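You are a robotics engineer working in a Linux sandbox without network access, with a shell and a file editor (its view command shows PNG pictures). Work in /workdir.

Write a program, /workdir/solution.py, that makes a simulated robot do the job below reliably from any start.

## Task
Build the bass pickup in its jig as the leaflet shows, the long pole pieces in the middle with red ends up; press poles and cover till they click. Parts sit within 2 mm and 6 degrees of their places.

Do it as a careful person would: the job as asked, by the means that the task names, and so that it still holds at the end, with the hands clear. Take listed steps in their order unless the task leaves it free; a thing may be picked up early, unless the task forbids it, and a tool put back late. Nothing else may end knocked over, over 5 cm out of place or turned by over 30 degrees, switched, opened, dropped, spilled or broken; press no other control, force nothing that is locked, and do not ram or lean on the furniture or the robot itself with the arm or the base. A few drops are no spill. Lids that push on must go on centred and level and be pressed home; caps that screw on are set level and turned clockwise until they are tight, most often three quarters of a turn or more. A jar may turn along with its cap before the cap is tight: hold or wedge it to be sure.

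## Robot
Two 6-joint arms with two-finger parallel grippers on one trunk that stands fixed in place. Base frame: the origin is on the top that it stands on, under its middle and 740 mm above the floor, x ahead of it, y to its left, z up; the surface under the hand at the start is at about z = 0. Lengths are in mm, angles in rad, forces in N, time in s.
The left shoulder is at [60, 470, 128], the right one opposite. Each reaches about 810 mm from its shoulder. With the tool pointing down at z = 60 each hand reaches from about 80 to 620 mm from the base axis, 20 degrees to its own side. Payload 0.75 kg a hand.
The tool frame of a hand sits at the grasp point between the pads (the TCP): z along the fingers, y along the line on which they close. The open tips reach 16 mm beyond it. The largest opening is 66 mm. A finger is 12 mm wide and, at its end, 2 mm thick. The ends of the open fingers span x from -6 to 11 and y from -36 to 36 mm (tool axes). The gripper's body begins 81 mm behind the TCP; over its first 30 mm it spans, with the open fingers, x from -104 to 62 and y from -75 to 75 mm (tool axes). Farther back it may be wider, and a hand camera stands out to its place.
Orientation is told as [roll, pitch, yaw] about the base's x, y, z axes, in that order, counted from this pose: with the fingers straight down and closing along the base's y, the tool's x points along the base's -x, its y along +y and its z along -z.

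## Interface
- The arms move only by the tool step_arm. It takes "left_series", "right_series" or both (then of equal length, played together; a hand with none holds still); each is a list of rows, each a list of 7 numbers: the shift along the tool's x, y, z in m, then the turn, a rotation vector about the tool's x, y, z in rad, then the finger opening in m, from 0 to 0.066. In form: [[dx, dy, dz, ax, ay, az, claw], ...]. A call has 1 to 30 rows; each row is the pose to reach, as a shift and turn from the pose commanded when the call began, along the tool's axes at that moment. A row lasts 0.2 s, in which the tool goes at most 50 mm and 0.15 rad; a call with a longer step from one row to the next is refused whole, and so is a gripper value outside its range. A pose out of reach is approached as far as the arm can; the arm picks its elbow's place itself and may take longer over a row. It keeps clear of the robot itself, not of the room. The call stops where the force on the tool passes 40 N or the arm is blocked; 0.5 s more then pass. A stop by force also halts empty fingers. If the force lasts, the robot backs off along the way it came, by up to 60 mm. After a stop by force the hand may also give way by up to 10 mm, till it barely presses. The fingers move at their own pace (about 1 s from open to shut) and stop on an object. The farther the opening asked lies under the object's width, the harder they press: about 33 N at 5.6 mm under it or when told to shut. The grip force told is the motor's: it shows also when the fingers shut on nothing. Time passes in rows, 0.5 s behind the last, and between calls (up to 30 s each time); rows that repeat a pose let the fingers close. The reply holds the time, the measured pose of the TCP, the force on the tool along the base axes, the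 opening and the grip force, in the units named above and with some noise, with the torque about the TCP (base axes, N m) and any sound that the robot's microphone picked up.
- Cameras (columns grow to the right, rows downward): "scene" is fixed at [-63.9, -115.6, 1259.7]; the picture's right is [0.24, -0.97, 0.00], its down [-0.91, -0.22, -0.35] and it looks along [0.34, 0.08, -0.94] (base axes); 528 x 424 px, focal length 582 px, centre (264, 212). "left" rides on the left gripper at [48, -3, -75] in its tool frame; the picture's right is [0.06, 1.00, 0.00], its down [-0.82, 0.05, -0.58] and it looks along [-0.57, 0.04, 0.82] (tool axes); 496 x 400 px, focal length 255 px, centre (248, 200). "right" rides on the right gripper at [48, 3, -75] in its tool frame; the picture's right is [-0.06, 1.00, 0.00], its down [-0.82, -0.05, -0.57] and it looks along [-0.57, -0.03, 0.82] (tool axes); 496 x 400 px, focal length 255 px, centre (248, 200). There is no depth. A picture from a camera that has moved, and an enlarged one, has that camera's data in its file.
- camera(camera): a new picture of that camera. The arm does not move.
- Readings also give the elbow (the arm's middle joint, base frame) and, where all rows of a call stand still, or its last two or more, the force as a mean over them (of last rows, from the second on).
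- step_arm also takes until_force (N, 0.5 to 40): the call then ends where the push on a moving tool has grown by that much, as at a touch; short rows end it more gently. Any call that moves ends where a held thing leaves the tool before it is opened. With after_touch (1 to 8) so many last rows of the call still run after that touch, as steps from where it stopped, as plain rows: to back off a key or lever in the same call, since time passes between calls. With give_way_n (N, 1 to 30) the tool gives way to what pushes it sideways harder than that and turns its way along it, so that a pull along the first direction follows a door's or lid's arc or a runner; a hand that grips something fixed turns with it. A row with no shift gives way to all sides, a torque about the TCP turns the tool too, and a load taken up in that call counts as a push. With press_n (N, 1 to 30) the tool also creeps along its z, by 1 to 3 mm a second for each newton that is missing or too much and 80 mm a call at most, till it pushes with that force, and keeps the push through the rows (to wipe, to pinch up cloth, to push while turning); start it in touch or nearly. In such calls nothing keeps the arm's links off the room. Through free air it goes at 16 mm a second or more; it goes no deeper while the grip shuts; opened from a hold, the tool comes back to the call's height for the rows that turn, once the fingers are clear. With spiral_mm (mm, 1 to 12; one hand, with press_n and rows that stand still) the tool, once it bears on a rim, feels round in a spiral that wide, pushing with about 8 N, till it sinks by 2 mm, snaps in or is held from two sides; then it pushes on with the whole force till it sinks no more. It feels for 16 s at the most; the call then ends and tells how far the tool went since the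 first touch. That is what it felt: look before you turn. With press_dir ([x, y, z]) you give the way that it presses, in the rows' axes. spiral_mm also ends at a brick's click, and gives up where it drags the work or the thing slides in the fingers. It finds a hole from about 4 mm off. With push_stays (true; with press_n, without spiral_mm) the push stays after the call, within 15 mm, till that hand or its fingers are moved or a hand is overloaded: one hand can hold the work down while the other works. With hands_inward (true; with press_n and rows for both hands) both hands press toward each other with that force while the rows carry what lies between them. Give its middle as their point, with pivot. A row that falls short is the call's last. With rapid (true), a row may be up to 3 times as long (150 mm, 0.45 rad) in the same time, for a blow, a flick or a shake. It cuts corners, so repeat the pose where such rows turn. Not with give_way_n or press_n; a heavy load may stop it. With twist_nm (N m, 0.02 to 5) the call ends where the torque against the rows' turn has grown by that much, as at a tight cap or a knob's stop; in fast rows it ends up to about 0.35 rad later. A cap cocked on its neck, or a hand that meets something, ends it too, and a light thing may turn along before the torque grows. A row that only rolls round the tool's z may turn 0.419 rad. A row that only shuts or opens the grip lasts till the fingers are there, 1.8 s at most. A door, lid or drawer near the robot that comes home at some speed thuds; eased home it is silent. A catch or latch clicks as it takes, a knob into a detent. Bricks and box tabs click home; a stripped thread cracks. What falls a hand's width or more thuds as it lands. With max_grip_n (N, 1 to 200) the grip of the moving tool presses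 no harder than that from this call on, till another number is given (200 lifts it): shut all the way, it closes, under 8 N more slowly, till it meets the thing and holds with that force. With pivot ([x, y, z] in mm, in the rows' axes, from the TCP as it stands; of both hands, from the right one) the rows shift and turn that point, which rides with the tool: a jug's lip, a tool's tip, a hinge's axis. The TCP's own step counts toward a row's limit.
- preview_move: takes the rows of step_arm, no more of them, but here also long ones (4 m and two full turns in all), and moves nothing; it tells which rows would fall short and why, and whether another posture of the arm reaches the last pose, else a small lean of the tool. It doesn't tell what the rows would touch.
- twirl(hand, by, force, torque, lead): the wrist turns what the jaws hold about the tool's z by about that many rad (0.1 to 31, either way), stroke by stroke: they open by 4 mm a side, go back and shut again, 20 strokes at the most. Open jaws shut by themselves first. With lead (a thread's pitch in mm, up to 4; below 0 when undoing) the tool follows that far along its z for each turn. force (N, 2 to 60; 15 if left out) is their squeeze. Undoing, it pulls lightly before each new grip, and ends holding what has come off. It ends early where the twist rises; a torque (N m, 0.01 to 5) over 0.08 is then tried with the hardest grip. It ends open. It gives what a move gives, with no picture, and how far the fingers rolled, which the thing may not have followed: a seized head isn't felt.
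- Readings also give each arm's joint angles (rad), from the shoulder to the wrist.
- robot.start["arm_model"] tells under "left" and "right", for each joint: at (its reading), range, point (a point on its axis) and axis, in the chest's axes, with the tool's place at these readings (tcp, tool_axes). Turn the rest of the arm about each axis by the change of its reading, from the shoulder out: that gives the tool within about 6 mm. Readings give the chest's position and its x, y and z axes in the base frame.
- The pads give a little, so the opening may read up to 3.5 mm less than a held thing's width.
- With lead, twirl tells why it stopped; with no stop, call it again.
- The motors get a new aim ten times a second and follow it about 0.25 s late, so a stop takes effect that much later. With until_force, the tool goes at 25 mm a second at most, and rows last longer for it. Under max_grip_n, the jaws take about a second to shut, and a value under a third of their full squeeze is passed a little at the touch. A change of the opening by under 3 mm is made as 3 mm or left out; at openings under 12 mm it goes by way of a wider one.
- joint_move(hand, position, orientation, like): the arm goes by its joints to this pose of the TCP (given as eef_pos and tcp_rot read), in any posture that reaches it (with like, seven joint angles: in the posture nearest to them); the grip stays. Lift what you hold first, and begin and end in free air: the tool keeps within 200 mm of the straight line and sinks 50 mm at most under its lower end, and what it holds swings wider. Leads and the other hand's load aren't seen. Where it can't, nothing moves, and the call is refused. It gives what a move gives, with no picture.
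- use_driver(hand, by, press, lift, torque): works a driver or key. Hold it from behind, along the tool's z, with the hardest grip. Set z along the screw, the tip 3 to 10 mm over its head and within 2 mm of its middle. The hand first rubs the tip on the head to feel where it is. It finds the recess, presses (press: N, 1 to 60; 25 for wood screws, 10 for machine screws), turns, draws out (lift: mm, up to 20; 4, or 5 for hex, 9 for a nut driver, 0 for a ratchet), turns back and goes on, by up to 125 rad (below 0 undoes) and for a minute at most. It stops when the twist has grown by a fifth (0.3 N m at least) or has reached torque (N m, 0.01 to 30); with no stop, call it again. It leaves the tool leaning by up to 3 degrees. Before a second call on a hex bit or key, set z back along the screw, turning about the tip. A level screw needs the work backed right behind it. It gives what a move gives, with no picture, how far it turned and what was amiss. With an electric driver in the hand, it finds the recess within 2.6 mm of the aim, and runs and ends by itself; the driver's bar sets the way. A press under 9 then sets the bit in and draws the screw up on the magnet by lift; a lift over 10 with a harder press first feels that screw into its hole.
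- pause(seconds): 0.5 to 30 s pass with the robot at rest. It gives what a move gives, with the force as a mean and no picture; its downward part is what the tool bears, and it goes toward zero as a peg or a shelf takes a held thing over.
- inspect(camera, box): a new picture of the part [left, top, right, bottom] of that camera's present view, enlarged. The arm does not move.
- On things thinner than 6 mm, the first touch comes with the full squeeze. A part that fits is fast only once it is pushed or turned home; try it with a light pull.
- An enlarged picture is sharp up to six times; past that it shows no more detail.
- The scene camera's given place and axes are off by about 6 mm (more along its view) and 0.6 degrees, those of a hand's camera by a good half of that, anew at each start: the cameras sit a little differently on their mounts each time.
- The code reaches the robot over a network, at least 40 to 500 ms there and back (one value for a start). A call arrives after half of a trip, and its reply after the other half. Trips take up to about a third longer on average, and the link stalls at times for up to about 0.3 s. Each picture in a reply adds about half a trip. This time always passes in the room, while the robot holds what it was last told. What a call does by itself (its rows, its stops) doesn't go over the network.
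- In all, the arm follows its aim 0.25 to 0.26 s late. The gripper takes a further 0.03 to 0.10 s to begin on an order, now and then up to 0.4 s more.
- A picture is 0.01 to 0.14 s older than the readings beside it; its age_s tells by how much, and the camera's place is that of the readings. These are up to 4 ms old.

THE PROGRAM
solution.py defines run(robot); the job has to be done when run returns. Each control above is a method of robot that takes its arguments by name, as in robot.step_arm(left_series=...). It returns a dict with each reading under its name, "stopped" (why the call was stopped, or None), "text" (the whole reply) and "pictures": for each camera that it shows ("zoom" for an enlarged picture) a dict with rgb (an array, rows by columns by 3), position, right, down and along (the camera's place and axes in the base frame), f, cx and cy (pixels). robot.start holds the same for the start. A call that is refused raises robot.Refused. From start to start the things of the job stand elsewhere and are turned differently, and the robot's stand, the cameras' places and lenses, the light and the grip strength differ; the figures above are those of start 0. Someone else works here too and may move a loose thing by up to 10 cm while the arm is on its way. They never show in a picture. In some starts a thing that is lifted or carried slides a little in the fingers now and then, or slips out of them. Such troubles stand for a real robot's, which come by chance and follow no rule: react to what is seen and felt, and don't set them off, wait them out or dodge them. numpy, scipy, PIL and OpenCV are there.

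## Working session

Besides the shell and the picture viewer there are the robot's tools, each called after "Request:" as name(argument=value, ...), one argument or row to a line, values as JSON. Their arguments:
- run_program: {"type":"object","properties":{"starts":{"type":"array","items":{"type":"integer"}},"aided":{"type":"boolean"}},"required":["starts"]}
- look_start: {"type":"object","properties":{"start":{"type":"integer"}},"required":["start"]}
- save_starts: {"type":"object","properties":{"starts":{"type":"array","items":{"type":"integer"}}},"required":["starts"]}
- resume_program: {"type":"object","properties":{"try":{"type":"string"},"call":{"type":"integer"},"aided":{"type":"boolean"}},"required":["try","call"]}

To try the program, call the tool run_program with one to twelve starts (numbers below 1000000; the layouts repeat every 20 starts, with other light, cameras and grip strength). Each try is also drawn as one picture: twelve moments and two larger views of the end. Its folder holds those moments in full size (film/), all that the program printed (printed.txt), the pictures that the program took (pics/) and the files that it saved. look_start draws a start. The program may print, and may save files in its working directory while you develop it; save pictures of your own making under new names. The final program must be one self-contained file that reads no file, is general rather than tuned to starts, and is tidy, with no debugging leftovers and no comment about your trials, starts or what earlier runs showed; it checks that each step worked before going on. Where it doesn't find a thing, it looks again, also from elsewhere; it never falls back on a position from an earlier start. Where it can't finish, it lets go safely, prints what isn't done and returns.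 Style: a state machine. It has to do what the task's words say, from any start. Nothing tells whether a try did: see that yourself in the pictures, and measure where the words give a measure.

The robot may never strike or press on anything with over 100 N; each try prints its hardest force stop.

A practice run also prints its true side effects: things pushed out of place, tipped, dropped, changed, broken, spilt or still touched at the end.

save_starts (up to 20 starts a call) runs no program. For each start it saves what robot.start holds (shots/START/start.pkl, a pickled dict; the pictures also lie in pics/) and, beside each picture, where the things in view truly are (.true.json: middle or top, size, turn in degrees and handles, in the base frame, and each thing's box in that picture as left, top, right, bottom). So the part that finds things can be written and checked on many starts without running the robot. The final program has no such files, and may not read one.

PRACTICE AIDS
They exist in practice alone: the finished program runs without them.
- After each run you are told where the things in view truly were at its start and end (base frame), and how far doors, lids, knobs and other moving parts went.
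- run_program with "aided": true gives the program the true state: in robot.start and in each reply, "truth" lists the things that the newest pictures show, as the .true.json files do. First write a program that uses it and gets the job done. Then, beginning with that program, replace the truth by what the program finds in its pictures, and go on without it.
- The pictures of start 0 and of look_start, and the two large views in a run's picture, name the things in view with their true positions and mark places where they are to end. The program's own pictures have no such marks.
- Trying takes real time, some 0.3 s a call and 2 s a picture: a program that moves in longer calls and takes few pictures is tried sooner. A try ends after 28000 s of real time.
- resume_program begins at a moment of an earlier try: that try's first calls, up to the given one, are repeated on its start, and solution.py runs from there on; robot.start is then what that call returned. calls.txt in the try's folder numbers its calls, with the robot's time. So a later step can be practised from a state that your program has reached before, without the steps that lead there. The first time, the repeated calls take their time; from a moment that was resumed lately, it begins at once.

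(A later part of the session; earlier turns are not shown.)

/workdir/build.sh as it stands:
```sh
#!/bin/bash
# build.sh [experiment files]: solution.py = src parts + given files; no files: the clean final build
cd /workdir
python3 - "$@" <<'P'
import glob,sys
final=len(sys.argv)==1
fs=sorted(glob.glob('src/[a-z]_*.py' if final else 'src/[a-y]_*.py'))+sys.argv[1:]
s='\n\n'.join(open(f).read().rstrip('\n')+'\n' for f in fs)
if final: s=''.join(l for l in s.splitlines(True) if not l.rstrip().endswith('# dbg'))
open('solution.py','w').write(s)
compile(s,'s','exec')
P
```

```bash
cd /workdir && cat src/e_job.py src/z_run.py
```

```text
class Trouble(Exception):
    """A step can't be done."""


def lean_of(held):
    """The lean of the tool at which a held thing stands upright."""
    return float(np.arctan2(-held.R[0, 2], -held.R[2, 2]))


def tool_at(axes, tip):
    return Pose(axes, tip - axes @ TIP)


def finger_points(opening):
    """Points on the outer faces of the fingers' ends, in the tool's axes."""
    outer, corner, _, far, root = FINGER
    front, back = np.linspace(corner, outer, 4), np.linspace(far + [0, 1.6, 0], root + [0, 6, 0], 4)
    points = np.vstack([front, back, (front + back) / 2]) + [0, opening / 2, 0]
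    return np.vstack([points, points * [1, -1, 1]])


class Job:
    """The assembly as a state machine: each state is a method that gives the next one."""

    def __init__(self, robot):
        self.left, self.right = Hand(robot, "left"), Hand(robot, "right")
        self.hand = self.left
        self.board = None
        self.built, self.tries = [], {}
        self.part = self.place = self.first_spot = None
        self.found = self.hold = self.held = None
        self.spurned = []
        self.clicks = self.firm_presses = 0

    def attempt(self, what, limit):
        """Counts a try at something for this part; gives the number of earlier ones."""
        key = (what, len(self.built))
        self.tries[key] = self.tries.get(key, 0) + 1
        if self.tries[key] > limit:
            raise Trouble(f"too many tries to {what}")
        return self.tries[key] - 1

    # The hands

    def rise(self, z):
        hand = self.hand
        if hand.pose.p[2] < z - 15:
            hand.go(hand.pose.shifted((z - hand.pose.p[2] + 8) * UP - 8 * hand.outward(hand.pose.p)))

    def park(self):
        side = np.sign(self.hand.shoulder[1])
        self.rise(150)
        self.hand.opening = OPEN
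        self.hand.go(Pose(tool_axes(-side * 0.3), [290, side * 330, 240]))

    def use(self, hand):
        """Makes this the hand at work and takes the other out of its way."""
        if hand is not self.hand:
            self.park()
        self.hand = hand
        return hand

    def inward(self, hand):
        """The yaw at which a hand works over the jig: across it from its own side."""
        return self.board.yaw - np.sign(hand.shoulder[1]) * np.pi / 2

    def has_part(self):
        return self.held is not None and self.hand.gap > 4

    def release(self, clearance):
        self.held = None
        self.hand.grip(min(self.hand.gap + 1.2 + 2 * clearance, OPEN))
        self.hand.lift(45, straight=6)

    # Seeing

    def landmarks(self, eye):
        """The edges that the baseplate shows to an eye, if that is near and high enough."""
        filled = [place[:2] for _, place in self.built]
        edges = plate_edges(eye, [hole for hole in HOLES if hole not in filled])
        clear = eye[2] - PLATE_Z > 0.5 * np.hypot(*eye[:2])
        return edges if clear else [(edge[:0], colour) for edge, colour in edges]

    def look(self, point=None, zoom=1.0, placed=False):
        """A view in which the parts in the jig and in the hand are marked as hiding things."""
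        view = self.hand.look(point, zoom)
        for part, place in self.built + [(self.part, self.place)] * placed:
            view.hide(self.board(part.body + place))
        if self.held is not None:
            view.hide((self.hand.pose @ self.held)(self.part.body))
        return view

    def lock(self, view):
        """Corrects the hand's pose, and the view's, by the baseplate and the mat.  Tells whether it could."""
        hand = self.hand
        pose = track_board(view, self.board, self.landmarks)
        if pose is not None:
            old = hand.pose  # dbg
            hand.correct(self.board @ pose.inverse() @ hand.pose)
            view.pose = hand.pose @ hand.mount
            if np.linalg.norm(hand.pose.p - old.p) > 4: print(' fix', hand.side, hand.pose.p - old.p, note())  # dbg
        return pose is not None

    def sight_board(self, around, anew):
        """Seeks the baseplate from several places and ties the hand to it; anew sets the board's frame."""
        hand = self.hand
        for aside in ([0, 0, 0], [-70, 70, 0], [-70, -70, 0], [50, -90, 0], [50, 90, 0]):
            hand.face(around + aside, 270)
            view = hand.look()
            pose = find_board(view, around, self.landmarks)
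            if pose is not None:
                if anew:
                    arm = turn(pose.yaw * UP) @ pose.inverse()(hand.pose.p)
                    self.board = level(pose.yaw, (hand.pose.p - arm) * [1, 1, 0])
                hand.correct(self.board @ pose.inverse() @ hand.pose)
                return True
        return False

    def settle_in(self, hand, around):
        """Ties a hand and its camera to the board, and finds how it has to lean over the jig."""
        self.use(hand)
        side = np.sign(hand.shoulder[1])
        for aside in ([-30, 120, 0], [40, 170, 0], [-80, 200, 0]):
            hand.face(around + np.multiply(aside, [1, side, 1]), 220, lean=0.0)
            if hand.find_own_camera():
                break
        else:
            raise Trouble(f"the {hand.side} camera doesn't show its fingers")
        if not self.sight_board(around, self.board is None):
            raise Trouble("the baseplate isn't in sight")
        for spot, distance in (([0, 0], 190), ([-50, 50], 200), ([0, 90], 200), ([60, 110], 200)):
            hand.face(self.board([spot[0], side * spot[1], MAT_Z]), distance)
            self.lock(self.look())
        self.set_lean(hand)

    def set_lean(self, hand):
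        for hand.lean in np.arange(0.3, 0.9, 0.02):
            axes = tool_axes(self.inward(hand), hand.lean - 0.05)
            if all(hand.reaches(Pose(axes, self.board([*hole, 60]))) for hole in HOLES):
                return

    def sight_held(self):
        """Finds how the part sits in the fingers.  Tells whether it could."""
        hand, part = self.hand, self.part
        if abs(hand.gap + 1.2 - part.width) > 2.8:
            return False
        for zoom, rock in ((part.zoom, 0.2), (part.zoom * 0.6 + 0.4, 0.6)):
            view = hand.look((hand.pose @ self.held)(part.top / 2), zoom)
            pose = part.in_hand(view, hand.pose @ self.held, hand.pose.R[:, 1], rock)
            if pose is not None:
                held = part.either_way(hand.pose.inverse() @ pose)
                if np.linalg.norm(held.p - self.held.p) > 1.0: print('  slid', held.p - self.held.p, round(np.degrees(lean_of(held) - lean_of(self.held)), 1), note())  # dbg
                self.held = held
                return True
        return False

    def sight_placed(self):
        """How high the part stands over its place, or None where it isn't there."""
        hand, part, home = self.hand, self.part, self.board @ Pose(p=self.place)
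        for distance in (0, 170):
            if distance:
                hand.face(home(part.top), distance, self.inward(hand), 0.3)
            self.lock(self.look(placed=True))
            pose = part.in_place(hand.look(home(part.top), part.zoom), home)
            if pose is not None:
                off = home.inverse()(pose(part.top)) - part.top
                print(' placed', off, 'tilt %.1f' % np.degrees(pose.tilt), note())  # dbg
                if np.hypot(*off[:2]) < 2:
                    return off[2]
        return None

    def is_free(self, pose):
        """Whether bare mat shows all round the place where the part would rest at a pose."""
        middle = pose(self.part.top / 2) * [1, 1, 0] + MAT_Z * UP
        self.hand.face(middle, 230)
        view = self.look()
        self.lock(view)
        image, seen, places = view.from_above(middle, (70, 70), 0.5)
        local = pose.inverse()(places) - self.part.top / 2
        around = np.all(np.abs(local) < np.r_[self.part.half, self.part.height / 2] + [18, 18, 12], -1)
        return np.mean(blueness(image[around & seen]) > 0.12) > 0.95 if np.mean(seen[around]) > 0.5 else False

    # Planning

    def room(self, tool, opening):
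        """How much room the open fingers and the palm have at a pose."""
        tool = self.board.inverse() @ tool
        blocks = [*BLOCKS, *((place[:2], part.half, place[2] + part.height) for part, place in self.built)]
        fingers, palm = tool(finger_points(opening)), tool(PALM)
        gaps = [np.maximum(beside(block, points), 3 * (points[:, 2] - block[2])).min()
                for block in blocks for points in (fingers, palm)]
        return min(*gaps, np.min(LEAFLET[0] + LEAFLET[1] * palm[:, 2] - palm[:, 0]) / 3 + 2)

    def way_home(self, hand, held, aim=(0, 0)):
        """The way on which a held part comes down to where it first meets its place."""
        lean = lean_of(held)
        axes = tool_axes(self.inward(hand), lean)
        if isinstance(self.part, Slab):
            reverse = (axes @ held.R)[:, 0] @ self.board.R[:, 0] < 0
            axes = turn((self.board.yaw + np.pi * reverse) * UP) @ held.R.T
        elif hand.lean - 0.12 < lean < hand.lean - 0.05:
            axes = tool_axes(self.inward(hand), hand.lean - 0.05)
        aside = [aim[0], aim[1] * np.sign(hand.shoulder[1]), self.part.stroke]
        return Way(hand, Pose(axes, self.board(np.add(self.place, aside)) - axes @ held.p), held.p)

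    def regrips(self, hand, held):
        """How often the part, held like this, has to be set down before it can go in its place."""
        tip, lean = held.inverse()(TIP), lean_of(held)
        if isinstance(self.part, Pole):
            sound = 9.0 < tip[2] < self.part.height - 2 and np.hypot(*tip[:2]) < 6 and 0.15 < lean
        else:
            sound = 2.0 < tip[2] < self.part.height - 1.5 and abs(tip[1]) < 36 and -0.3 < lean
        if sound and lean < 0.8 and hand.reaches(self.way_home(hand, held).goal, 65):
            return 0
        return 1 if LEANS[0] < lean < LEANS[1] else 2

    def holds_to_try(self, hand, found):
        """Poses of the tool in the found part's frame, each with its cost."""
        part, holds = self.part, []
        if isinstance(part, Slab):
            for yaw, lean, along, less in product((1, -1), (0, 0.15, 0.3, hand.lean, 0.62), (0, 19, -19), (0, 3)):
                tool = tool_at(tool_axes(yaw * np.pi / 2, lean), part.top + [0, along, less - part.bite])
                holds.append((8 * lean + abs(along) / 8 + less, tool))
        elif found.tilt < 0.8:
            for swing, lean in product(np.arange(-3, 5) * np.pi / 4, (hand.lean, 0.7, 0.0)):
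                tool = tool_at(tool_axes(self.inward(hand) + swing, lean), found(POLE_GRIP * UP))
                cost = 2 * abs(swing) + 20 * abs(lean - hand.lean) + 8 * (hand is self.right)
                holds.append((cost, found.inverse() @ tool))
        else:
            for yaw, lean, along in product((0, np.pi), (-0.54, -0.25, 0, 0.25, 0.5), (0.5, 0.25, 0.75)):
                tip = found(along * part.top) + (1.0 + 5 * abs(np.sin(lean)) - POLE_R) * UP
                tool = tool_at(tool_axes(heading(found.R[:, 2]) + yaw, lean), tip)
                holds.append((3 * abs(lean) + 20 * abs(along - 0.5), found.inverse() @ tool))
        return holds

    def best_hold(self, found, most=2):
        """The hand, hold and clearance that suit a part lying so, with that many regrips at most, or None."""
        part, choices = self.part, []
        for hand in (self.left, self.right):
            for cost, hold in self.holds_to_try(hand, found):
                tool = found @ hold
                cost += abs(hand.swing(tool) - heading(hand.outward(tool.p))) / 2
                cost += 15 * sum(np.allclose(hold.R, other.R, atol=0.15) for other in self.spurned)
                cramped, clearance = min((3 * max(3 - self.room(tool, part.width + 2 * c), 0) + 2 * k, c)
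                                         for k, c in enumerate(part.clearances))
                choices.append((cost + cramped, hand, hold, clearance))
        best, least = None, np.inf
        for cost, hand, hold, clearance in sorted(choices, key=lambda choice: choice[0]):
            if cost >= least:
                break
            regrips = self.regrips(hand, part.either_way(hold.inverse()))
            if regrips <= most and cost + 14 * regrips < least and hand.reaches(found @ hold, 60):
                best, least = (hand, hold, clearance), cost + 14 * regrips
        return best

    def resting_ways(self):
        """Poses of the tool that rest the held part in the yard so that it can be taken better."""
        hand, held, lean = self.hand, self.held, lean_of(self.held)
        upright = LEANS[0] < lean < LEANS[1]
        lean = lean if upright else wrap(lean - np.pi / 2, np.pi)
        for spot in sorted(YARD, key=lambda spot: np.linalg.norm(self.board([*spot, 0]) - hand.shoulder)):
            for swing in np.array([0, 1, -1, 2, -2, 3, -3, 4]) * np.pi / 4:
                axes = tool_axes(self.inward(hand) + swing, lean)
                body = (Pose(axes) @ held)(self.part.body)
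                tool = Pose(axes, self.board([*spot, MAT_Z]) - [*body.mean(0)[:2], body[:, 2].min()])
                if (self.room(tool.shifted(1.5 * UP), self.part.width + 12) > 2 and hand.reaches(tool)
                        and self.best_hold(self.at_rest(tool @ held), 1 - upright)):
                    yield tool
                    break

    def at_rest(self, pose):
        """The pose that the part settles in when it is let go at that one."""
        if pose.tilt > 0.8:
            return self.part.laid(pose(self.part.top / 2), unit(pose.R[:, 2] * [1, 1, 0]))
        return level(pose.yaw if isinstance(self.part, Slab) else 0.0, pose.p)

    def way_to(self, pose):
        if isinstance(self.part, Slab):
            return Way(self.hand, pose @ self.hold, TIP, pose.R[:, 2], self.part.bite)
        return Way(self.hand, pose @ self.hold, TIP, UP, 8.0 * (pose.tilt > 0.8))

    # Feeling

    def feel_in(self, aim, firm):
        """Lowers the held part into its place.  Tells whether it is far enough in to be let go."""
        hand, part = self.hand, self.part
        way = self.way_home(hand, self.held, aim)
        hand.lower(way, 2.5)
        aside = hand.miss(way)[0]
        print(' aim', aside[:2], '%.1f askew %.3f' % (hand.miss(way)[1], hand.askew(way)), end=' ')  # dbg
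        if np.linalg.norm(aside) > 1.5:
            return False
        hand.lower(way, 0.0, 1.5, firm)
        way = self.way_home(hand, self.held, np.subtract(aim, AIMS[0]))
        hand.lower(way, -part.entry[1], 1.5, firm)
        depth = -hand.miss(way)[1]
        print('IN %.1f' % depth, hand.miss(way)[0][:2], hand.force, note())  # dbg
        if depth < part.entry[0] or isinstance(part, Slab):
            return depth >= part.entry[0]
        view = hand.look((hand.pose @ self.held)(part.top), part.zoom)
        pose = part.in_hand(view, hand.pose @ self.held, hand.pose.R[:, 1], lowest=10.0)
        print('  top', pose and (pose(part.top) - self.board(self.place + part.top), round(np.degrees(pose.tilt), 1)))  # dbg
        return depth > 2.7 if pose is None else pose(part.top)[2] < FLOOR_Z + part.height + 2.6

    def bear_down(self, way, limit):
        """Presses in steps till a click is heard or the force reaches a limit.  Tells whether it did."""
        hand, posture = self.hand, self.hand.q.copy()
        for _ in range(30):
            aside, above = hand.miss(way)
            print('%.1f/%.0f(%.1f,%.1f)' % (-above, hand.force[2], *aside[:2]), end=' ')  # dbg
            if hand.clicks > self.clicks or np.linalg.norm(aside) > 3.5 or above < -4:
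                break
            if hand.force[2] > limit:
                return True
            if not hand.push(way.point, posture, 3.0):
                break
        return False

    # States

    def locate(self):
        self.settle_in(self.right, np.array([340.0, -50.0, PLATE_Z]))
        self.settle_in(self.left, self.board(PLATE_Z * UP))
        return self.next_part

    def relocate(self):
        """The board isn't where it was."""
        self.attempt("find the board again", 3)
        print(' RELOCATE', note())  # dbg
        if self.sight_board(self.board(PLATE_Z * UP), True):
            self.set_lean(self.left)
            self.set_lean(self.right)
        return self.find if self.held is None else self.carry

    def next_part(self):
        if len(self.built) == len(PLAN):
            return None
        self.part, self.place = PLAN[len(self.built)]
        self.first_spot, self.spurned = self.part.usual_spot, []
        print('PART', len(self.built), self.part.name, note())  # dbg
        return self.find

    def find(self):
        """Looks for the part, at its likeliest spot first."""
        self.attempt(f"find a {self.part.name}", 10)
        part, first = self.part, self.first_spot
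        self.hand.opening = OPEN
        self.rise(110)
        for spot in sorted(SURVEY, key=lambda spot: np.hypot(*np.subtract(spot, first))) * 2:
            hand = self.use(self.left if spot[1] > (-50 if isinstance(part, Pole) else 100) else self.right)
            point = self.board([*spot, MAT_Z])
            if isinstance(part, Pole):
                hand.face(point, 240, self.inward(hand) + 0.4 * np.sign(hand.shoulder[1]))
            else:
                hand.face(point, 330, self.board.yaw)
            view = self.look()
            self.lock(view)
            for sighting in part.sightings(view, self.board, point):
                self.found = part.close_up(hand, self.board, sighting)
                if self.found is not None and not self.is_built(self.found):
                    return self.choose_hold
        raise Trouble(f"no {part.name} is in sight")

    def is_built(self, pose):
        return any(part is self.part and np.linalg.norm(self.board(place) - pose.p) < 8 for part, place in self.built)

    def choose_hold(self):
        choice = self.best_hold(self.found)
        if choice is None:
            raise Trouble(f"the {self.part.name} is out of reach")
        hand, self.hold, clearance = choice
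        print(' hold', hand.side, 'lean %.2f' % lean_of(self.hold.inverse()), self.hold(TIP), clearance, 'at', self.board.inverse()(self.found.p), 'tilt %.1f' % np.degrees(self.found.tilt), note())  # dbg
        self.use(hand).opening = min(self.part.width + 2 * clearance, OPEN)
        return self.take

    def take(self):
        self.attempt(f"take a {self.part.name}", 16)
        hand, part = self.hand, self.part
        hand.hover(self.way_to(self.found), 32)
        pose = part.near(hand.look(self.found(0.7 * part.top), part.zoom), self.found)
        if pose is None:
            print('  GONE', note())  # dbg
            self.first_spot = self.board.inverse()(self.found.p)[:2]
            return self.find
        self.found, way = pose, self.way_to(pose)
        if np.linalg.norm(hand.miss(way)[0]) > 6 or hand.askew(way) > 0.08:
            print('  again', hand.miss(way), hand.askew(way))  # dbg
            return self.take
        if not hand.lower(way, 0.3, 3.5, 12.0) and hand.miss(way)[1] > 2.5:
            print('  BLOCKED', hand.miss(way), note())  # dbg
            self.spurned.append(self.hold)
            hand.lift(50, straight=6)
            return self.find
        print(' grasp', hand.miss(way)[0], '%.1f' % hand.miss(way)[1], note())  # dbg
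        hand.grip(0.0)
        self.held = part.either_way(Pose(self.hold.R.T, hand.pose.inverse()(pose.p) * [1, 0, 1]))
        hand.lift(58, straight=11)
        return self.carry if self.sight_held() else self.set_down

    def carry(self):
        self.attempt(f"carry a {self.part.name}", 24)
        hand = self.hand
        if self.regrips(hand, self.held):
            return self.set_down
        hand.hover(self.way_home(hand, self.held), 27 if isinstance(self.part, Pole) else 22)
        locked = self.lock(self.look())
        if not self.sight_held():
            return self.set_down
        if not locked:
            return self.relocate if self.attempt("see the jig", 9) % 3 == 2 else self.carry
        way = self.way_home(hand, self.held)
        aside, above = hand.miss(way)
        print(' hover', aside, '%.1f askew %.3f' % (above, hand.askew(way)), note())  # dbg
        return self.insert if np.linalg.norm(aside) < 4.5 and above > 16 and hand.askew(way) < 0.05 else self.carry

    def insert(self):
        hand, part = self.hand, self.part
        missed = self.attempt(f"put a {part.name} in", 14)
        is_pole = isinstance(part, Pole)
        hand.lower(self.way_home(hand, self.held), 15 if is_pole else 11)
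        self.lock(self.look(self.board([*self.place[:2], PLATE_Z]), 2 if is_pole else 1))
        if not self.sight_held():
            return self.set_down
        self.clicks, self.firm_presses = hand.clicks, 0
        aim = np.subtract(AIMS[missed % len(AIMS)], (0, 0 if is_pole else 0.3))
        if self.feel_in(aim, 10.5 if is_pole and missed < 3 else 13.0):
            self.release(2.6 if part is COIL else 5.0)
            return self.check
        print(' MISS', note())  # dbg
        hand.lift(28, straight=max(-hand.miss(self.way_home(hand, self.held))[1], 0))
        return self.carry if self.sight_held() else self.set_down

    def check(self):
        part = self.part
        rise = self.sight_placed()
        if rise is None:
            print('  NOT THERE', note())  # dbg
            self.first_spot = (0, 0)
            return self.find
        clicked = self.hand.clicks > self.clicks
        if rise < 1.9 and (clicked or part is COIL or self.firm_presses >= 2):
            self.built.append((part, self.place))
            return self.next_part
        return self.press

    def press(self):
        part = self.part
        self.attempt(f"press a {part.name} home", 6)
        heard = self.hand.clicks - self.clicks
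        hand = self.use(self.right if isinstance(part, Slab) else self.hand)
        self.clicks = hand.clicks - heard
        spot = self.board(self.place + part.top)
        upright = isinstance(part, Slab) and hand.reaches(tool_at(tool_axes(self.inward(hand)), spot), 50)
        axes = tool_axes(self.inward(hand), 0.0 if upright else hand.lean)
        point = TIP if upright else FINGER[2] * [1, 0, 1]
        way = Way(hand, Pose(axes, spot - axes @ point), point)
        hand.opening = {COIL: 14.0, COVER: 44.0}.get(part, 0.0)
        hand.hover(way, 22)
        self.lock(self.look(placed=True))
        hand.lower(way, 2.0, 2.5)
        eased = hand.command
        self.firm_presses += self.bear_down(way, 12 if part is COIL else 33)
        print('CLICK' if hand.clicks > self.clicks else 'silent', hand.miss(way)[0][:2], hand.force, note())  # dbg
        hand.travel(eased, step=12)
        hand.lift(45)
        return self.check

    def set_down(self):
        """Rests the part in the yard to take it anew; if it has slipped out, it is sought."""
        hand, part = self.hand, self.part
        self.rise(100)
        if not self.has_part():
            print(' LOST', note())  # dbg
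            self.held, self.first_spot = None, (0, 0)
            return self.find
        self.attempt(f"set a {part.name} down", 8)
        tool = next((tool for tool in self.resting_ways() if self.is_free(tool @ self.held)), None)
        if tool is None:
            raise Trouble(f"there is no room to set the {part.name} down")
        print(' SETDOWN', self.board.inverse()(tool.p), 'lean %.2f' % lean_of(self.held), note())  # dbg
        if not self.rest(tool):
            return self.set_down
        return self.choose_hold

    def rest(self, tool):
        """Lowers the held part onto the mat and lets go.  Tells whether it was still held."""
        hand, part = self.hand, self.part
        foot = self.held(part.top / 2)
        hand.hover(Way(hand, tool, foot), 30)
        self.lock(self.look())
        if not self.has_part():
            return False
        hand.lower(Way(hand, tool, foot), 5.0)
        hand.lower(Way(hand, tool, foot, straight=4.0), -3.0, 1.5, 8.5)
        print(' rest %.1f' % hand.miss(Way(hand, tool, foot))[1], hand.force, note())  # dbg
        self.found = self.at_rest(hand.pose @ self.held)
        self.release(6.0)
        return True

    def wind_up(self):
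        """Lets go of what is still held, on the mat, and takes the hands away."""
        if self.has_part():
            self.rise(100)
            axes = tool_axes(self.inward(self.hand), np.clip(lean_of(self.held), 0.0, 0.7))
            self.rest(tool_at(axes, self.board([-80, 100 * np.sign(self.hand.shoulder[1]), MAT_Z + 10])))
        self.park()
def run(robot):
    job = Job(robot)
    state = job.locate
    try:
        while state is not None:
            state = state()
    except (Trouble, robot.Refused) as trouble:
        left = ", ".join(part.name for part, _ in PLAN[len(job.built):])
        print(f"Stopped: {trouble}.  Not done: {left}.")
    job.wind_up()
```

```bash
cd /workdir && cat dbg.py dbgrun.py dbgslab.py e6.py lib.py sm.py ov2.py ed.py; nproc
```

```text
import pickle, builtins, os, time as _time
LOG=[]; STATES=[]; CALLS=[0]; TAG=['']; JOB=[]
np.set_printoptions(precision=2,suppress=True,linewidth=190,legacy='1.25')
_out=open('dbg.txt','w')
def print(*a,**k): builtins.print(*a,**k,file=_out); _out.flush()
_look=Hand.look
def _l(self,point=None,zoom=1.0):
    v=_look(self,point,zoom); keep(v,self.side,self.pose,self.gap,self.reply['time']); return v
def keep(v,side,pose,gap,t):
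    ok,j=cv2.imencode('.png',v.rgb.astype(np.uint8))
    LOG.append(dict(tag=TAG[0],side=side,png=j,f=v.f,cx=v.centre[0]+.5,cy=v.centre[1]+.5,cam=(v.pose.R,v.pose.p),tool=(pose.R,pose.p),gap=gap,t=t,job=freeze({k:x for k,x in vars(JOB[0]).items() if k not in('left','right','tries','hand')}) if JOB else None,board=None if not JOB or JOB[0].board is None else (JOB[0].board.R,JOB[0].board.p)))
Hand.look=_l
def tag(t): TAG[0]=t
def note(): return '#%d t%d'%(len(LOG),LOG[-1]['t'] if LOG else 0)
def dump(): pickle.dump(LOG,open('log.pkl','wb')); pickle.dump(STATES,open('states.pkl','wb'))
class Counted:
    def __init__(s,r): s._r=r; s.start=r.start; s.Refused=r.Refused
    def __getattr__(s,n):
        f=getattr(s._r,n)
        def g(**k):
            CALLS[0]+=1
            return f(**k)
        return g
def freeze(o,top=False):
    if isinstance(o,Counted): return '__robot__'
    if isinstance(o,(Pole,Slab)): return '__part__'+{LONG:'LONG',SHORT:'SHORT',COIL:'COIL',COVER:'COVER'}[o]
    if isinstance(o,Hand) and not top: return '__hand__'+o.side
    if isinstance(o,dict): return {k:(freeze(v,k in('left','right')) if k not in('pictures','rgb') else None) for k,v in o.items()}
    if isinstance(o,list): return [freeze(v) for v in o]
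    if isinstance(o,tuple): return tuple(freeze(v) for v in o)
    if type(o).__name__=='method': return '__method__'+o.__name__
    if hasattr(o,'__dict__') and type(o).__name__ in globals(): return {'__cls__':type(o).__name__,**freeze(vars(o))}
    return o
def thaw(o,robot):
    if isinstance(o,str) and o=='__robot__': return robot
    if isinstance(o,str) and o.startswith('__part__'): return globals()[o[8:]]
    if isinstance(o,dict):
        d={k:thaw(v,robot) for k,v in o.items() if k!='__cls__'}
        if '__cls__' in o:
            x=object.__new__(globals()[o['__cls__']]); vars(x).update(d); return x
        return d
    if isinstance(o,list): return [thaw(v,robot) for v in o]
    if isinstance(o,tuple): return tuple(thaw(v,robot) for v in o)
    return o
def begin(robot):
    robot=Counted(robot)
    if robot.start['time']>0.5:
        name,calls,t,frozen=pickle.load(open('/workdir/resume.pkl','rb')); job=thaw(frozen,robot); CALLS[0]=calls
        for k,v in vars(job).items():
            if isinstance(v,str) and v.startswith('__hand__'): setattr(job,k,getattr(job,v[8:]))
            if isinstance(v,str) and v.startswith('__method__'): setattr(job,k,getattr(job,v[10:]))
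        for h in (job.left,job.right): h.lens['rgb']=np.zeros((400,496,3),np.uint8)
        print('resumed',name,calls,t,robot.start['time'])
    else: job,name=Job(robot),'locate'
    job.robot=robot; JOB.append(job); return job,getattr(job,name)
def drive(job,state,until=lambda s:False):
    while state:
        tag(state.__name__); STATES.append((state.__name__,CALLS[0],max(job.left.reply['time'],job.right.reply['time']),freeze(job)))
        if until(state): return state
        state=state()
def guarded(f):
    try: f()
    except Trouble as t: print('TROUBLE',t,TAG,note())
    except Exception:
        import traceback; print(traceback.format_exc()); builtins.print('CRASH')
    finally: dump()
MOVES=[]
_play=Hand.play
def _p(self,path):
    r=_play(self,path)
    MOVES.append(dict(tag=TAG[0],side=self.side,t=self.reply['time'],n=len(path),c=self.chain.inverse(self.command,self.q)[0],q=self.q.copy(),cmd=self.command.p.copy(),read=self.reading.p.copy(),pose=(self.pose.R,self.pose.p),f=self.force.copy(),m=np.array(self.reply[self.side+'_wrist_torque']),gap=self.gap,call=CALLS[0],pics=len(LOG)))
    return r
Hand.play=_p
_dump=dump
def dump(): _dump(); pickle.dump(MOVES,open('moves.pkl','wb'))
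def run(robot):
    job,state=begin(robot)
    guarded(lambda: (drive(job,state),print('DONE',note())))
    guarded(job.wind_up)
del PLAN[:8]
def run(robot):
    job,state=begin(robot); truth=[]
    _ask=Hand.ask
    def ask(self,control,**k):
        r=_ask(self,control,**k)
        if 'truth' in r and ('camera' in k): truth.append((len(LOG),r['truth']))
        return r
    Hand.ask=ask
    def main():
        s=drive(job,state,lambda s:len(job.built)==1 and s.__name__=='find')
        rng=np.random.default_rng(int(abs(robot.start['left_eef_pos'][0])*10))
        for part,at in ((SHORT,(12,10,62)),(LONG,(-12,-25,75)),(SHORT,(-12,30,90)),(LONG,(0,85,90)),(SHORT,(-50,120,70)),(SHORT,(30,150,90))):
            job.part=part; job.first_spot=(30,180); job.tries={}
            s=drive(job,job.find,lambda s:s.__name__ in('carry','set_down'))
            h=job.hand; axes=tool_axes(job.inward(h),h.lean)
            h.go(tool_at(axes,job.board(np.add(at,[0,0,40])))); h.go(tool_at(axes,job.board(np.add(at,[*rng.uniform(-6,6,2),0]))),rest=2)
            job.held=None; h.grip(30.0); job.rise(130)
        h=job.hand; h.opening=OPEN
        for spot in [(0,0),(30,180),(-100,60),(110,60),(0,-90)]:
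            h.face(job.board([*spot,MAT_Z]),240,job.inward(h)+0.4); tag('wide')
            job.lock(job.look()); tag('mid'); h.look(job.board([*spot,MAT_Z]),2); tag('zoom')
            for t in truth[-2][1]:
                c=np.array(t['centre'])
                if 'pole' in t['name'] and np.hypot(*(job.board.inverse()(c)[:2]-spot))<90: h.look(c,6)
        print('DONE',note())
    guarded(main); pickle.dump(truth,open('truth.pkl','wb'))
    guarded(job.wind_up)
import glob,pickle
for _f in sorted(glob.glob('/workdir/src/[a-y]_*.py')): exec(compile(open(_f).read(),_f,'exec'))
np.set_printoptions(precision=2,suppress=True,linewidth=170)
def load(path):
    L=pickle.load(open(path if path.endswith('.pkl') else path+'/log.pkl','rb'))
    for e in L:
        if 'png' in e: e['rgb']=cv2.imdecode(e['png'],1); e['board']=e['board'] and Pose(*e['board'])
        if 'rgb' in e: e['cam']=Pose(*e['cam']); e['tool']=Pose(*e['tool'])
    return L
def view_of(e,hide=True):
    v=View(e,e['cam'])
    if hide:
        for B in finger_bodies(e['gap']): v.hide(e['tool'](B))
    return v
import mont
def draw(v,edges,pose=None,img=None,col=(0,255,0)):
    img=np.clip(v.rgb,0,255).astype(np.uint8).copy() if img is None else img
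    for e in edges:
        e=e[0] if isinstance(e,tuple) else e
        P=e[:,:3] if pose is None else pose(e[:,:3])
        for u in v.project(P):
            if 0<=u[0]<img.shape[1]-1 and 0<=u[1]<img.shape[0]-1: img[int(round(u[1])),int(round(u[0]))]=col
    return img
def thawed(o):
    if isinstance(o,str) and o.startswith('__part__'): return globals()[o[8:]]
    if isinstance(o,dict):
        d={k:thawed(v) for k,v in o.items() if k!='__cls__'}
        if '__cls__' in o:
            x=object.__new__(globals()[o['__cls__']]); vars(x).update(d); return x
        return d
    if isinstance(o,(list,tuple)): return type(o)(thawed(v) for v in o)
    return o
def save(ims,cols=4,sc=1): mont.mont([im[...,::-1] for im in ims],'/workdir/tmp/m.png',cols,sc)
note=lambda:''
# sm.py RUN : short summary of the dbg.txt of each start of a run
import sys,glob,re
for d in sorted(glob.glob('runs/%s_start*'%sys.argv[1]),key=lambda d:int(d.split('start')[1])):
    T=open(d+'/dbg.txt').read(); parts=T.split('PART ')[1:]; out=[]
    for p in parts:
        s=''
        s+='m'*p.count('MISS')+'a'*p.count('again')+'n'*p.count('no fix')+'t'*p.count('tally')+'S'*sum(1 for m in re.finditer(r'slid \[(.*?)\] (\S+)',p) if max(abs(float(x)) for x in m[1].split())>1.5)+'A'*p.count('ADRIFT')+'Q'*p.count('silent')+'L'*p.count('LOST')+'D'*p.count('SETDOWN')
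        c=re.findall(r'CLICK \[.*?\] \[(.*?)\]',p)
        out.append(p.split()[0]+s+(':%.0f'%float(c[-1].split()[2]) if c else ':c' if 'CLICK' in p else ''))
    end=[l for l in T.split('\n') if l.startswith(('TROUBLE','Trace','DONE'))]
    print(d.split('_')[1],' '.join(out),end,re.findall(r' t(\d+)',T)[-1:] )
# ov2.py RUN:idx ... cols : overlays from several runs
from lib import *
import sys
ims=[]; cache={}
for a in sys.argv[2:]:
    run,idx=a.split(':'); L=cache.setdefault(run,None) or load('runs/'+run); cache[run]=L
    for i in map(int,idx.split(',')):
        e=L[i]; v=view_of(e); j=thawed(L[min(i+1,len(L)-1)]['job']); j0=thawed(e['job']); img=None
        part=j0['part']; held=j['held'] if j['held'] is not None else j0['held']
        if held is not None:
            P=e['tool']@held; img=draw(v,part.edges(P.inverse()(v.pose.p)),P)
        if e['board']: img=draw(v,plate_edges(e['board'].inverse()(v.pose.p)),e['board'],img,(255,0,255))
        if img is None: img=v.rgb.astype(np.uint8).copy()
        cv2.putText(img,'%s %d %s'%(run[-6:],i,e['tag']),(3,16),0,.6,(0,255,0),1); ims.append(img)
save(ims,int(sys.argv[1]),1)
def rep(path,a,b,n=1):
    s=open('/workdir/'+path).read()
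    assert s.count(a)>=1,('missing',path,a[:60])
    assert n!=1 or s.count(a)==1,('multiple',path,a[:60])
    open('/workdir/'+path,'w').write(s.replace(a,b))
def between(path,a,b,new):
    s=open('/workdir/'+path).read(); i=s.index(a); j=s.index(b,i+1) if b else len(s)
    open('/workdir/'+path,'w').write(s[:i]+new+s[j:])
2
```

```bash
cd /workdir && ./build.sh dbg.py dbgrun.py && wc solution.py
```

```text
 1644  9747 80167 solution.py
```

Request:
run_program(
  starts=[0,2,3,5,7,17],
)

```text
start 0: the program ran to its end; ended at 928 s after 997 calls; force stops 0; side effects: none; picture: runs/031_start0/film.png
truly, at the start (base frame, mm): pickup coil middle [393.0, -140.0, 18.0], turned -3.0 degrees; pickup coil middle [486.0, -223.0, 18.0], turned -98.0 degrees; short pole piece middle [380.0, 165.0, 23.0], turned -90.0 degrees; long pole piece middle [425.0, 165.0, 25.0], turned -90.0 degrees; long pole piece middle [335.0, 165.0, 25.0], turned -90.0 degrees; short pole piece middle [380.0, 81.0, 23.0], turned -90.0 degrees; short pole piece middle [425.0, 81.0, 23.0], turned -90.0 degrees; long pole piece middle [380.0, 123.0, 25.0], turned -90.0 degrees; long pole piece middle [425.0, 123.0, 25.0], turned -90.0 degrees; short pole piece middle [335.0, 123.0, 23.0], turned -90.0 degrees; pickup cover middle [211.0, -132.0, 18.0], turned -89.0 degrees; pickup baseplate middle [345.0, -50.0, 29.0], turned -90.0 degrees; pickup project board middle [365.0, -50.0, 16.0], turned -90.0 degrees; pickup leaflet middle [636.0, -56.0, 133.0], turned -88.0 degrees; tour t-shirt middle [364.0, 436.0, 35.0], its own corners (two of the hem, then the upper outer ends) [[388.0, 376.0, 1.0], [341.0, 427.0, 1.0], [375.0, 542.0, 1.0], [403.0, 460.0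, 1.0]], the middle of its top edge [386.0, 452.0, 77.0], 17% lying open
truly, at the end (base frame, mm): pickup coil middle [267.0, -171.0, 18.0], turned 90.0 degrees; pickup coil middle [358.0, -51.0, 39.0], turned -90.0 degrees; short pole piece middle [358.0, -79.0, 39.0], turned -90.0 degrees; long pole piece middle [333.0, -41.0, 41.0], turned -111.0 degrees; long pole piece middle [333.0, -60.0, 41.0], turned -89.0 degrees; short pole piece middle [358.0, -22.0, 39.0], turned -90.0 degrees; short pole piece middle [333.0, -22.0, 39.0], turned -90.0 degrees; long pole piece middle [358.0, -60.0, 41.0], turned -90.0 degrees; long pole piece middle [358.0, -41.0, 41.0], turned -90.0 degrees; short pole piece middle [333.0, -79.0, 39.0], turned -91.0 degrees; pickup cover middle [210.0, -132.0, 18.0], turned -90.0 degrees; tour t-shirt middle [364.0, 436.0, 35.0], its own corners (two of the hem, then the upper outer ends) [[388.0, 376.0, 1.0], [341.0, 427.0, 1.0], [375.0, 542.0, 1.0], [403.0, 460.0, 1.0]], the middle of its top edge [386.0, 452.0, 77.0], 17% lying open; orange patch plug middle [292.0, -489.0, 7.0], turned 172.0 degrees; red patch plug middle [253.0, -489.0, 7.0], turned 8.0 degrees; orange patch plug middle [328.0, -489.0, 7.0], turned 11.0 degrees; red patch plug middle [217.0, -489.0, 7.0], turned 155.0 degrees

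start 2: the program ran to its end; ended at 834 s after 1101 calls; force stops 0; side effects: none; picture: runs/031_start2/film.png
truly, at the start (base frame, mm): pickup coil middle [426.0, -265.0, 18.0], turned 57.0 degrees; pickup coil middle [522.0, -209.0, 6.0], turned 91.0 degrees; short pole piece middle [380.0, 165.0, 23.0], turned -90.0 degrees; long pole piece middle [425.0, 165.0, 25.0], turned -90.0 degrees; long pole piece middle [335.0, 165.0, 25.0], turned -90.0 degrees; short pole piece middle [380.0, 81.0, 23.0], turned -90.0 degrees; short pole piece middle [425.0, 81.0, 23.0], turned -90.0 degrees; long pole piece middle [380.0, 123.0, 25.0], turned -90.0 degrees; long pole piece middle [425.0, 123.0, 25.0], turned -90.0 degrees; short pole piece middle [335.0, 123.0, 23.0], turned -90.0 degrees; pickup cover middle [227.0, -237.0, 22.0], turned 59.0 degrees; pickup baseplate middle [345.0, -50.0, 29.0], turned -90.0 degrees; pickup project board middle [365.0, -50.0, 16.0], turned -90.0 degrees; pickup leaflet middle [640.0, -34.0, 133.0], turned -90.0 degrees; tour t-shirt middle [364.0, 436.0, 35.0], its own corners (two of the hem, then the upper outer ends) [[388.0, 376.0, 1.0], [341.0, 427.0, 1.0], [375.0, 542.0, 1.0], [403.0, 461.0, 1.0]], the middle of its top edge [386.0, 452.0, 77.0], 17% lying open
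truly, at the end (base frame, mm): pickup coil middle [358.0, -50.0, 39.0], turned 89.0 degrees; pickup coil middle [333.0, -49.0, 39.0], turned 90.0 degrees; short pole piece middle [358.0, -78.0, 39.0], turned -89.0 degrees; long pole piece middle [333.0, -40.0, 41.0], turned -89.0 degrees; long pole piece middle [333.0, -59.0, 41.0], turned -75.0 degrees; short pole piece middle [358.0, -21.0, 39.0], turned -89.0 degrees; short pole piece middle [333.0, -21.0, 39.0], turned -90.0 degrees; long pole piece middle [358.0, -59.0, 41.0], turned -91.0 degrees; long pole piece middle [358.0, -40.0, 41.0], turned -90.0 degrees; short pole piece middle [333.0, -78.0, 39.0], turned -90.0 degrees; pickup cover middle [345.0, -49.0, 38.0], turned 89.0 degrees; tour t-shirt middle [364.0, 436.0, 35.0], its own corners (two of the hem, then the upper outer ends) [[388.0, 376.0, 1.0], [341.0, 427.0, 1.0], [375.0, 542.0, 1.0], [403.0, 461.0, 1.0]], the middle of its top edge [386.0, 452.0, 77.0], 17% lying open; orange patch plug middle [292.0, -489.0, 7.0], turned 172.0 degrees; orange patch plug middle [328.0, -489.0, 7.0], turned 11.0 degrees; pickup baseplate middle [345.0, -49.0, 29.0], turned -90.0 degrees; orange patch lead middle [310.0, -600.0, 3.0]

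start 3: the program ran to its end; ended at 1216 s after 1131 calls; force stops 0; side effects: none; picture: runs/031_start3/film.png
truly, at the start (base frame, mm): pickup coil middle [424.0, -179.0, 18.0], turned -121.0 degrees; pickup coil middle [429.0, -33.0, 18.0], turned 65.0 degrees; short pole piece middle [380.0, 165.0, 23.0], turned -90.0 degrees; long pole piece middle [425.0, 165.0, 25.0], turned -90.0 degrees; long pole piece middle [335.0, 165.0, 25.0], turned -90.0 degrees; short pole piece middle [380.0, 81.0, 23.0], turned -90.0 degrees; short pole piece middle [425.0, 81.0, 23.0], turned -90.0 degrees; long pole piece middle [380.0, 123.0, 25.0], turned -90.0 degrees; long pole piece middle [425.0, 123.0, 25.0], turned -90.0 degrees; short pole piece middle [335.0, 123.0, 23.0], turned -90.0 degrees; pickup cover middle [214.0, -196.0, 20.0], turned -143.0 degrees; pickup baseplate middle [345.0, -50.0, 29.0], turned -90.0 degrees; pickup project board middle [365.0, -50.0, 16.0], turned -90.0 degrees; tour t-shirt middle [364.0, 436.0, 35.0], its own corners (two of the hem, then the upper outer ends) [[388.0, 376.0, 1.0], [341.0, 427.0, 1.0], [375.0, 542.0, 1.0], [403.0, 460.0, 1.0]], the middle of its top edge [386.0, 452.0, 77.0], 17% lying open; pickup leaflet middle [625.0, -38.0, 133.0], turned -88.0 degrees; orange patch plug middle [328.0, -489.0, 7.0], turned 11.0 degrees
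truly, at the end (base frame, mm): pickup coil middle [332.0, -51.0, 39.0], turned -90.0 degrees; pickup coil middle [356.0, -51.0, 39.0], turned 90.0 degrees; short pole piece middle [357.0, -79.0, 39.0], turned -87.0 degrees; long pole piece middle [332.0, -41.0, 41.0], turned -89.0 degrees; long pole piece middle [332.0, -60.0, 41.0], turned -85.0 degrees; short pole piece middle [357.0, -22.0, 39.0], turned -86.0 degrees; short pole piece middle [332.0, -22.0, 39.0], turned -93.0 degrees; long pole piece middle [357.0, -60.0, 41.0], turned -89.0 degrees; long pole piece middle [357.0, -41.0, 41.0], turned -88.0 degrees; short pole piece middle [332.0, -79.0, 39.0], turned -92.0 degrees; pickup cover middle [344.0, -51.0, 38.0], turned -90.0 degrees; tour t-shirt middle [364.0, 436.0, 35.0], its own corners (two of the hem, then the upper outer ends) [[388.0, 376.0, 1.0], [341.0, 427.0, 1.0], [375.0, 542.0, 1.0], [403.0, 460.0, 1.0]], the middle of its top edge [386.0, 452.0, 77.0], 17% lying open; orange patch plug middle [292.0, -489.0, 7.0], turned 172.0 degrees; orange patch plug middle [328.0, -489.0, 7.0], turned 11.0 degrees; red patch plug middle [253.0, -489.0, 7.0], turned 8.0 degrees; pickup baseplate middle [344.0, -51.0, 29.0], turned -90.0 degrees

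start 5: the program ran to its end; ended at 1379 s after 1111 calls; force stops 0; side effects: none; picture: runs/031_start5/film.png
truly, at the start (base frame, mm): pickup coil middle [452.0, 27.0, 18.0], turned 11.0 degrees; pickup coil middle [468.0, -190.0, 18.0], turned 105.0 degrees; short pole piece middle [380.0, 215.0, 23.0], turned -90.0 degrees; long pole piece middle [425.0, 215.0, 25.0], turned -90.0 degrees; long pole piece middle [335.0, 215.0, 25.0], turned -90.0 degrees; short pole piece middle [380.0, 131.0, 23.0], turned -90.0 degrees; short pole piece middle [425.0, 131.0, 23.0], turned -90.0 degrees; long pole piece middle [380.0, 173.0, 25.0], turned -90.0 degrees; long pole piece middle [425.0, 173.0, 25.0], turned -90.0 degrees; short pole piece middle [335.0, 173.0, 23.0], turned -90.0 degrees; pickup cover middle [205.0, -116.0, 18.0], turned 111.0 degrees; pickup baseplate middle [345.0, 0.0, 29.0], turned -90.0 degrees; pickup project board middle [365.0, 0.0, 16.0], turned -90.0 degrees; tour t-shirt middle [364.0, 486.0, 35.0], its own corners (two of the hem, then the upper outer ends) [[388.0, 426.0, 1.0], [341.0, 477.0, 1.0], [375.0, 592.0, 1.0], [403.0, 510.0, 1.0]], the middle of its top edge [386.0, 502.0, 77.0], 17% lying open; pickup leaflet middle [636.0, -20.0, 133.0], turned -90.0 degrees; orange patch plug middle [328.0, -439.0, 7.0], turned 11.0 degrees
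truly, at the end (base frame, mm): pickup coil middle [357.0, -1.0, 39.0], turned 90.0 degrees; pickup coil middle [265.0, -100.0, 18.0], turned 90.0 degrees; short pole piece middle [357.0, -29.0, 39.0], turned -88.0 degrees; long pole piece middle [333.0, 9.0, 41.0], turned -91.0 degrees; long pole piece middle [358.0, 9.0, 41.0], turned -89.0 degrees; short pole piece middle [358.0, 28.0, 39.0], turned -89.0 degrees; short pole piece middle [333.0, 28.0, 39.0], turned -91.0 degrees; long pole piece middle [357.0, -10.0, 41.0], turned -90.0 degrees; long pole piece middle [332.0, -10.0, 41.0], turned -90.0 degrees; short pole piece middle [332.0, -29.0, 39.0], turned -83.0 degrees; pickup cover middle [204.0, -116.0, 18.0], turned 110.0 degrees; tour t-shirt middle [364.0, 486.0, 35.0], its own corners (two of the hem, then the upper outer ends) [[388.0, 426.0, 1.0], [341.0, 477.0, 1.0], [375.0, 592.0, 1.0], [403.0, 510.0, 1.0]], the middle of its top edge [386.0, 502.0, 77.0], 17% lying open; orange patch plug middle [292.0, -439.0, 7.0], turned 172.0 degrees; orange patch plug middle [328.0, -439.0, 7.0], turned 11.0 degrees; red patch plug middle [253.0, -439.0, 7.0], turned 8.0 degrees; red patch plug middle [217.0, -439.0, 7.0], turned 155.0 degrees

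start 7: the program ran to its end; ended at 1163 s after 1514 calls; force stops 0; side effects: none; picture: runs/031_start7/film.png
truly, at the start (base frame, mm): pickup coil middle [481.0, 10.0, 18.0], turned -11.0 degrees; pickup coil middle [378.0, -215.0, 18.0], turned -95.0 degrees; short pole piece middle [380.0, 165.0, 23.0], turned -90.0 degrees; long pole piece middle [425.0, 165.0, 25.0], turned -90.0 degrees; long pole piece middle [335.0, 165.0, 25.0], turned -90.0 degrees; short pole piece middle [380.0, 81.0, 23.0], turned -90.0 degrees; short pole piece middle [425.0, 81.0, 23.0], turned -90.0 degrees; long pole piece middle [380.0, 123.0, 25.0], turned -90.0 degrees; long pole piece middle [425.0, 123.0, 25.0], turned -90.0 degrees; short pole piece middle [335.0, 123.0, 23.0], turned -90.0 degrees; pickup cover middle [258.0, -202.0, 22.0], turned 108.0 degrees; pickup baseplate middle [345.0, -50.0, 29.0], turned -90.0 degrees; pickup project board middle [365.0, -50.0, 16.0], turned -90.0 degrees; tour t-shirt middle [364.0, 436.0, 35.0], its own corners (two of the hem, then the upper outer ends) [[388.0, 376.0, 1.0], [341.0, 427.0, 1.0], [375.0, 542.0, 1.0], [403.0, 460.0, 1.0]], the middle of its top edge [386.0, 452.0, 77.0], 17% lying open; pickup leaflet middle [635.0, -50.0, 133.0], turned -90.0 degrees
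truly, at the end (base frame, mm): pickup coil middle [334.0, -51.0, 39.0], turned -89.0 degrees; pickup coil middle [358.0, -51.0, 39.0], turned -90.0 degrees; short pole piece middle [359.0, -79.0, 39.0], turned -77.0 degrees; long pole piece middle [334.0, -41.0, 41.0], turned -88.0 degrees; long pole piece middle [334.0, -60.0, 41.0], turned -77.0 degrees; short pole piece middle [359.0, -22.0, 39.0], turned -90.0 degrees; short pole piece middle [334.0, -22.0, 39.0], turned -87.0 degrees; long pole piece middle [359.0, -60.0, 41.0], turned -90.0 degrees; long pole piece middle [359.0, -41.0, 41.0], turned -88.0 degrees; short pole piece middle [334.0, -79.0, 39.0], turned -90.0 degrees; pickup cover middle [346.0, -51.0, 38.0], turned 91.0 degrees; tour t-shirt middle [364.0, 436.0, 35.0], its own corners (two of the hem, then the upper outer ends) [[388.0, 376.0, 1.0], [341.0, 427.0, 1.0], [375.0, 542.0, 1.0], [403.0, 460.0, 1.0]], the middle of its top edge [386.0, 452.0, 77.0], 17% lying open; orange patch plug middle [292.0, -489.0, 7.0], turned 172.0 degrees; red patch plug middle [253.0, -489.0, 7.0], turned 8.0 degrees; orange patch plug middle [328.0, -489.0, 7.0], turned 11.0 degrees; pickup baseplate middle [346.0, -51.0, 29.0], turned -90.0 degrees

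start 17: the program ran to its end; ended at 772 s after 692 calls; force stops 0; side effects: none; picture: runs/031_start17/film.png
truly, at the start (base frame, mm): pickup coil middle [471.0, -142.0, 18.0], turned -133.0 degrees; pickup coil middle [448.0, -261.0, 18.0], turned 12.0 degrees; short pole piece middle [380.0, 165.0, 23.0], turned -90.0 degrees; long pole piece middle [425.0, 165.0, 25.0], turned -90.0 degrees; long pole piece middle [335.0, 165.0, 25.0], turned -90.0 degrees; short pole piece middle [380.0, 81.0, 23.0], turned -90.0 degrees; short pole piece middle [425.0, 81.0, 23.0], turned -90.0 degrees; long pole piece middle [380.0, 123.0, 25.0], turned -90.0 degrees; long pole piece middle [459.0, 93.0, 17.0], turned -18.0 degrees; short pole piece middle [335.0, 123.0, 23.0], turned -90.0 degrees; pickup cover middle [205.0, -245.0, 17.0], turned 88.0 degrees; pickup baseplate middle [345.0, -50.0, 29.0], turned -90.0 degrees; pickup project board middle [365.0, -50.0, 16.0], turned -90.0 degrees; tour t-shirt middle [364.0, 436.0, 35.0], its own corners (two of the hem, then the upper outer ends) [[388.0, 376.0, 1.0], [341.0, 427.0, 1.0], [375.0, 542.0, 1.0], [403.0, 460.0, 1.0]], the middle of its top edge [386.0, 452.0, 77.0], 17% lying open; pickup leaflet middle [641.0, -78.0, 133.0], turned -89.0 degrees
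truly, at the end (base frame, mm): pickup coil middle [471.0, -142.0, 18.0], turned -133.0 degrees; pickup coil middle [448.0, -261.0, 18.0], turned 12.0 degrees; short pole piece middle [380.0, 165.0, 23.0], turned -90.0 degrees; long pole piece middle [358.0, -41.0, 41.0], turned -75.0 degrees; long pole piece middle [333.0, -60.0, 41.0], turned -71.0 degrees; short pole piece middle [380.0, 81.0, 23.0], turned -90.0 degrees; short pole piece middle [425.0, 81.0, 23.0], turned -90.0 degrees; long pole piece middle [358.0, -60.0, 41.0], turned -91.0 degrees; long pole piece middle [459.0, 93.0, 17.0], turned -18.0 degrees; short pole piece middle [335.0, 123.0, 23.0], turned -90.0 degrees; pickup cover middle [204.0, -245.0, 17.0], turned 88.0 degrees; orange patch plug middle [292.0, -489.0, 7.0], turned 172.0 degrees; red patch plug middle [253.0, -489.0, 7.0], turned 8.0 degrees; orange patch plug middle [328.0, -489.0, 7.0], turned 11.0 degrees; red patch plug middle [217.0, -489.0, 7.0], turned 155.0 degrees; pickup baseplate middle [345.0, -51.0, 29.0], turned -90.0 degrees
```

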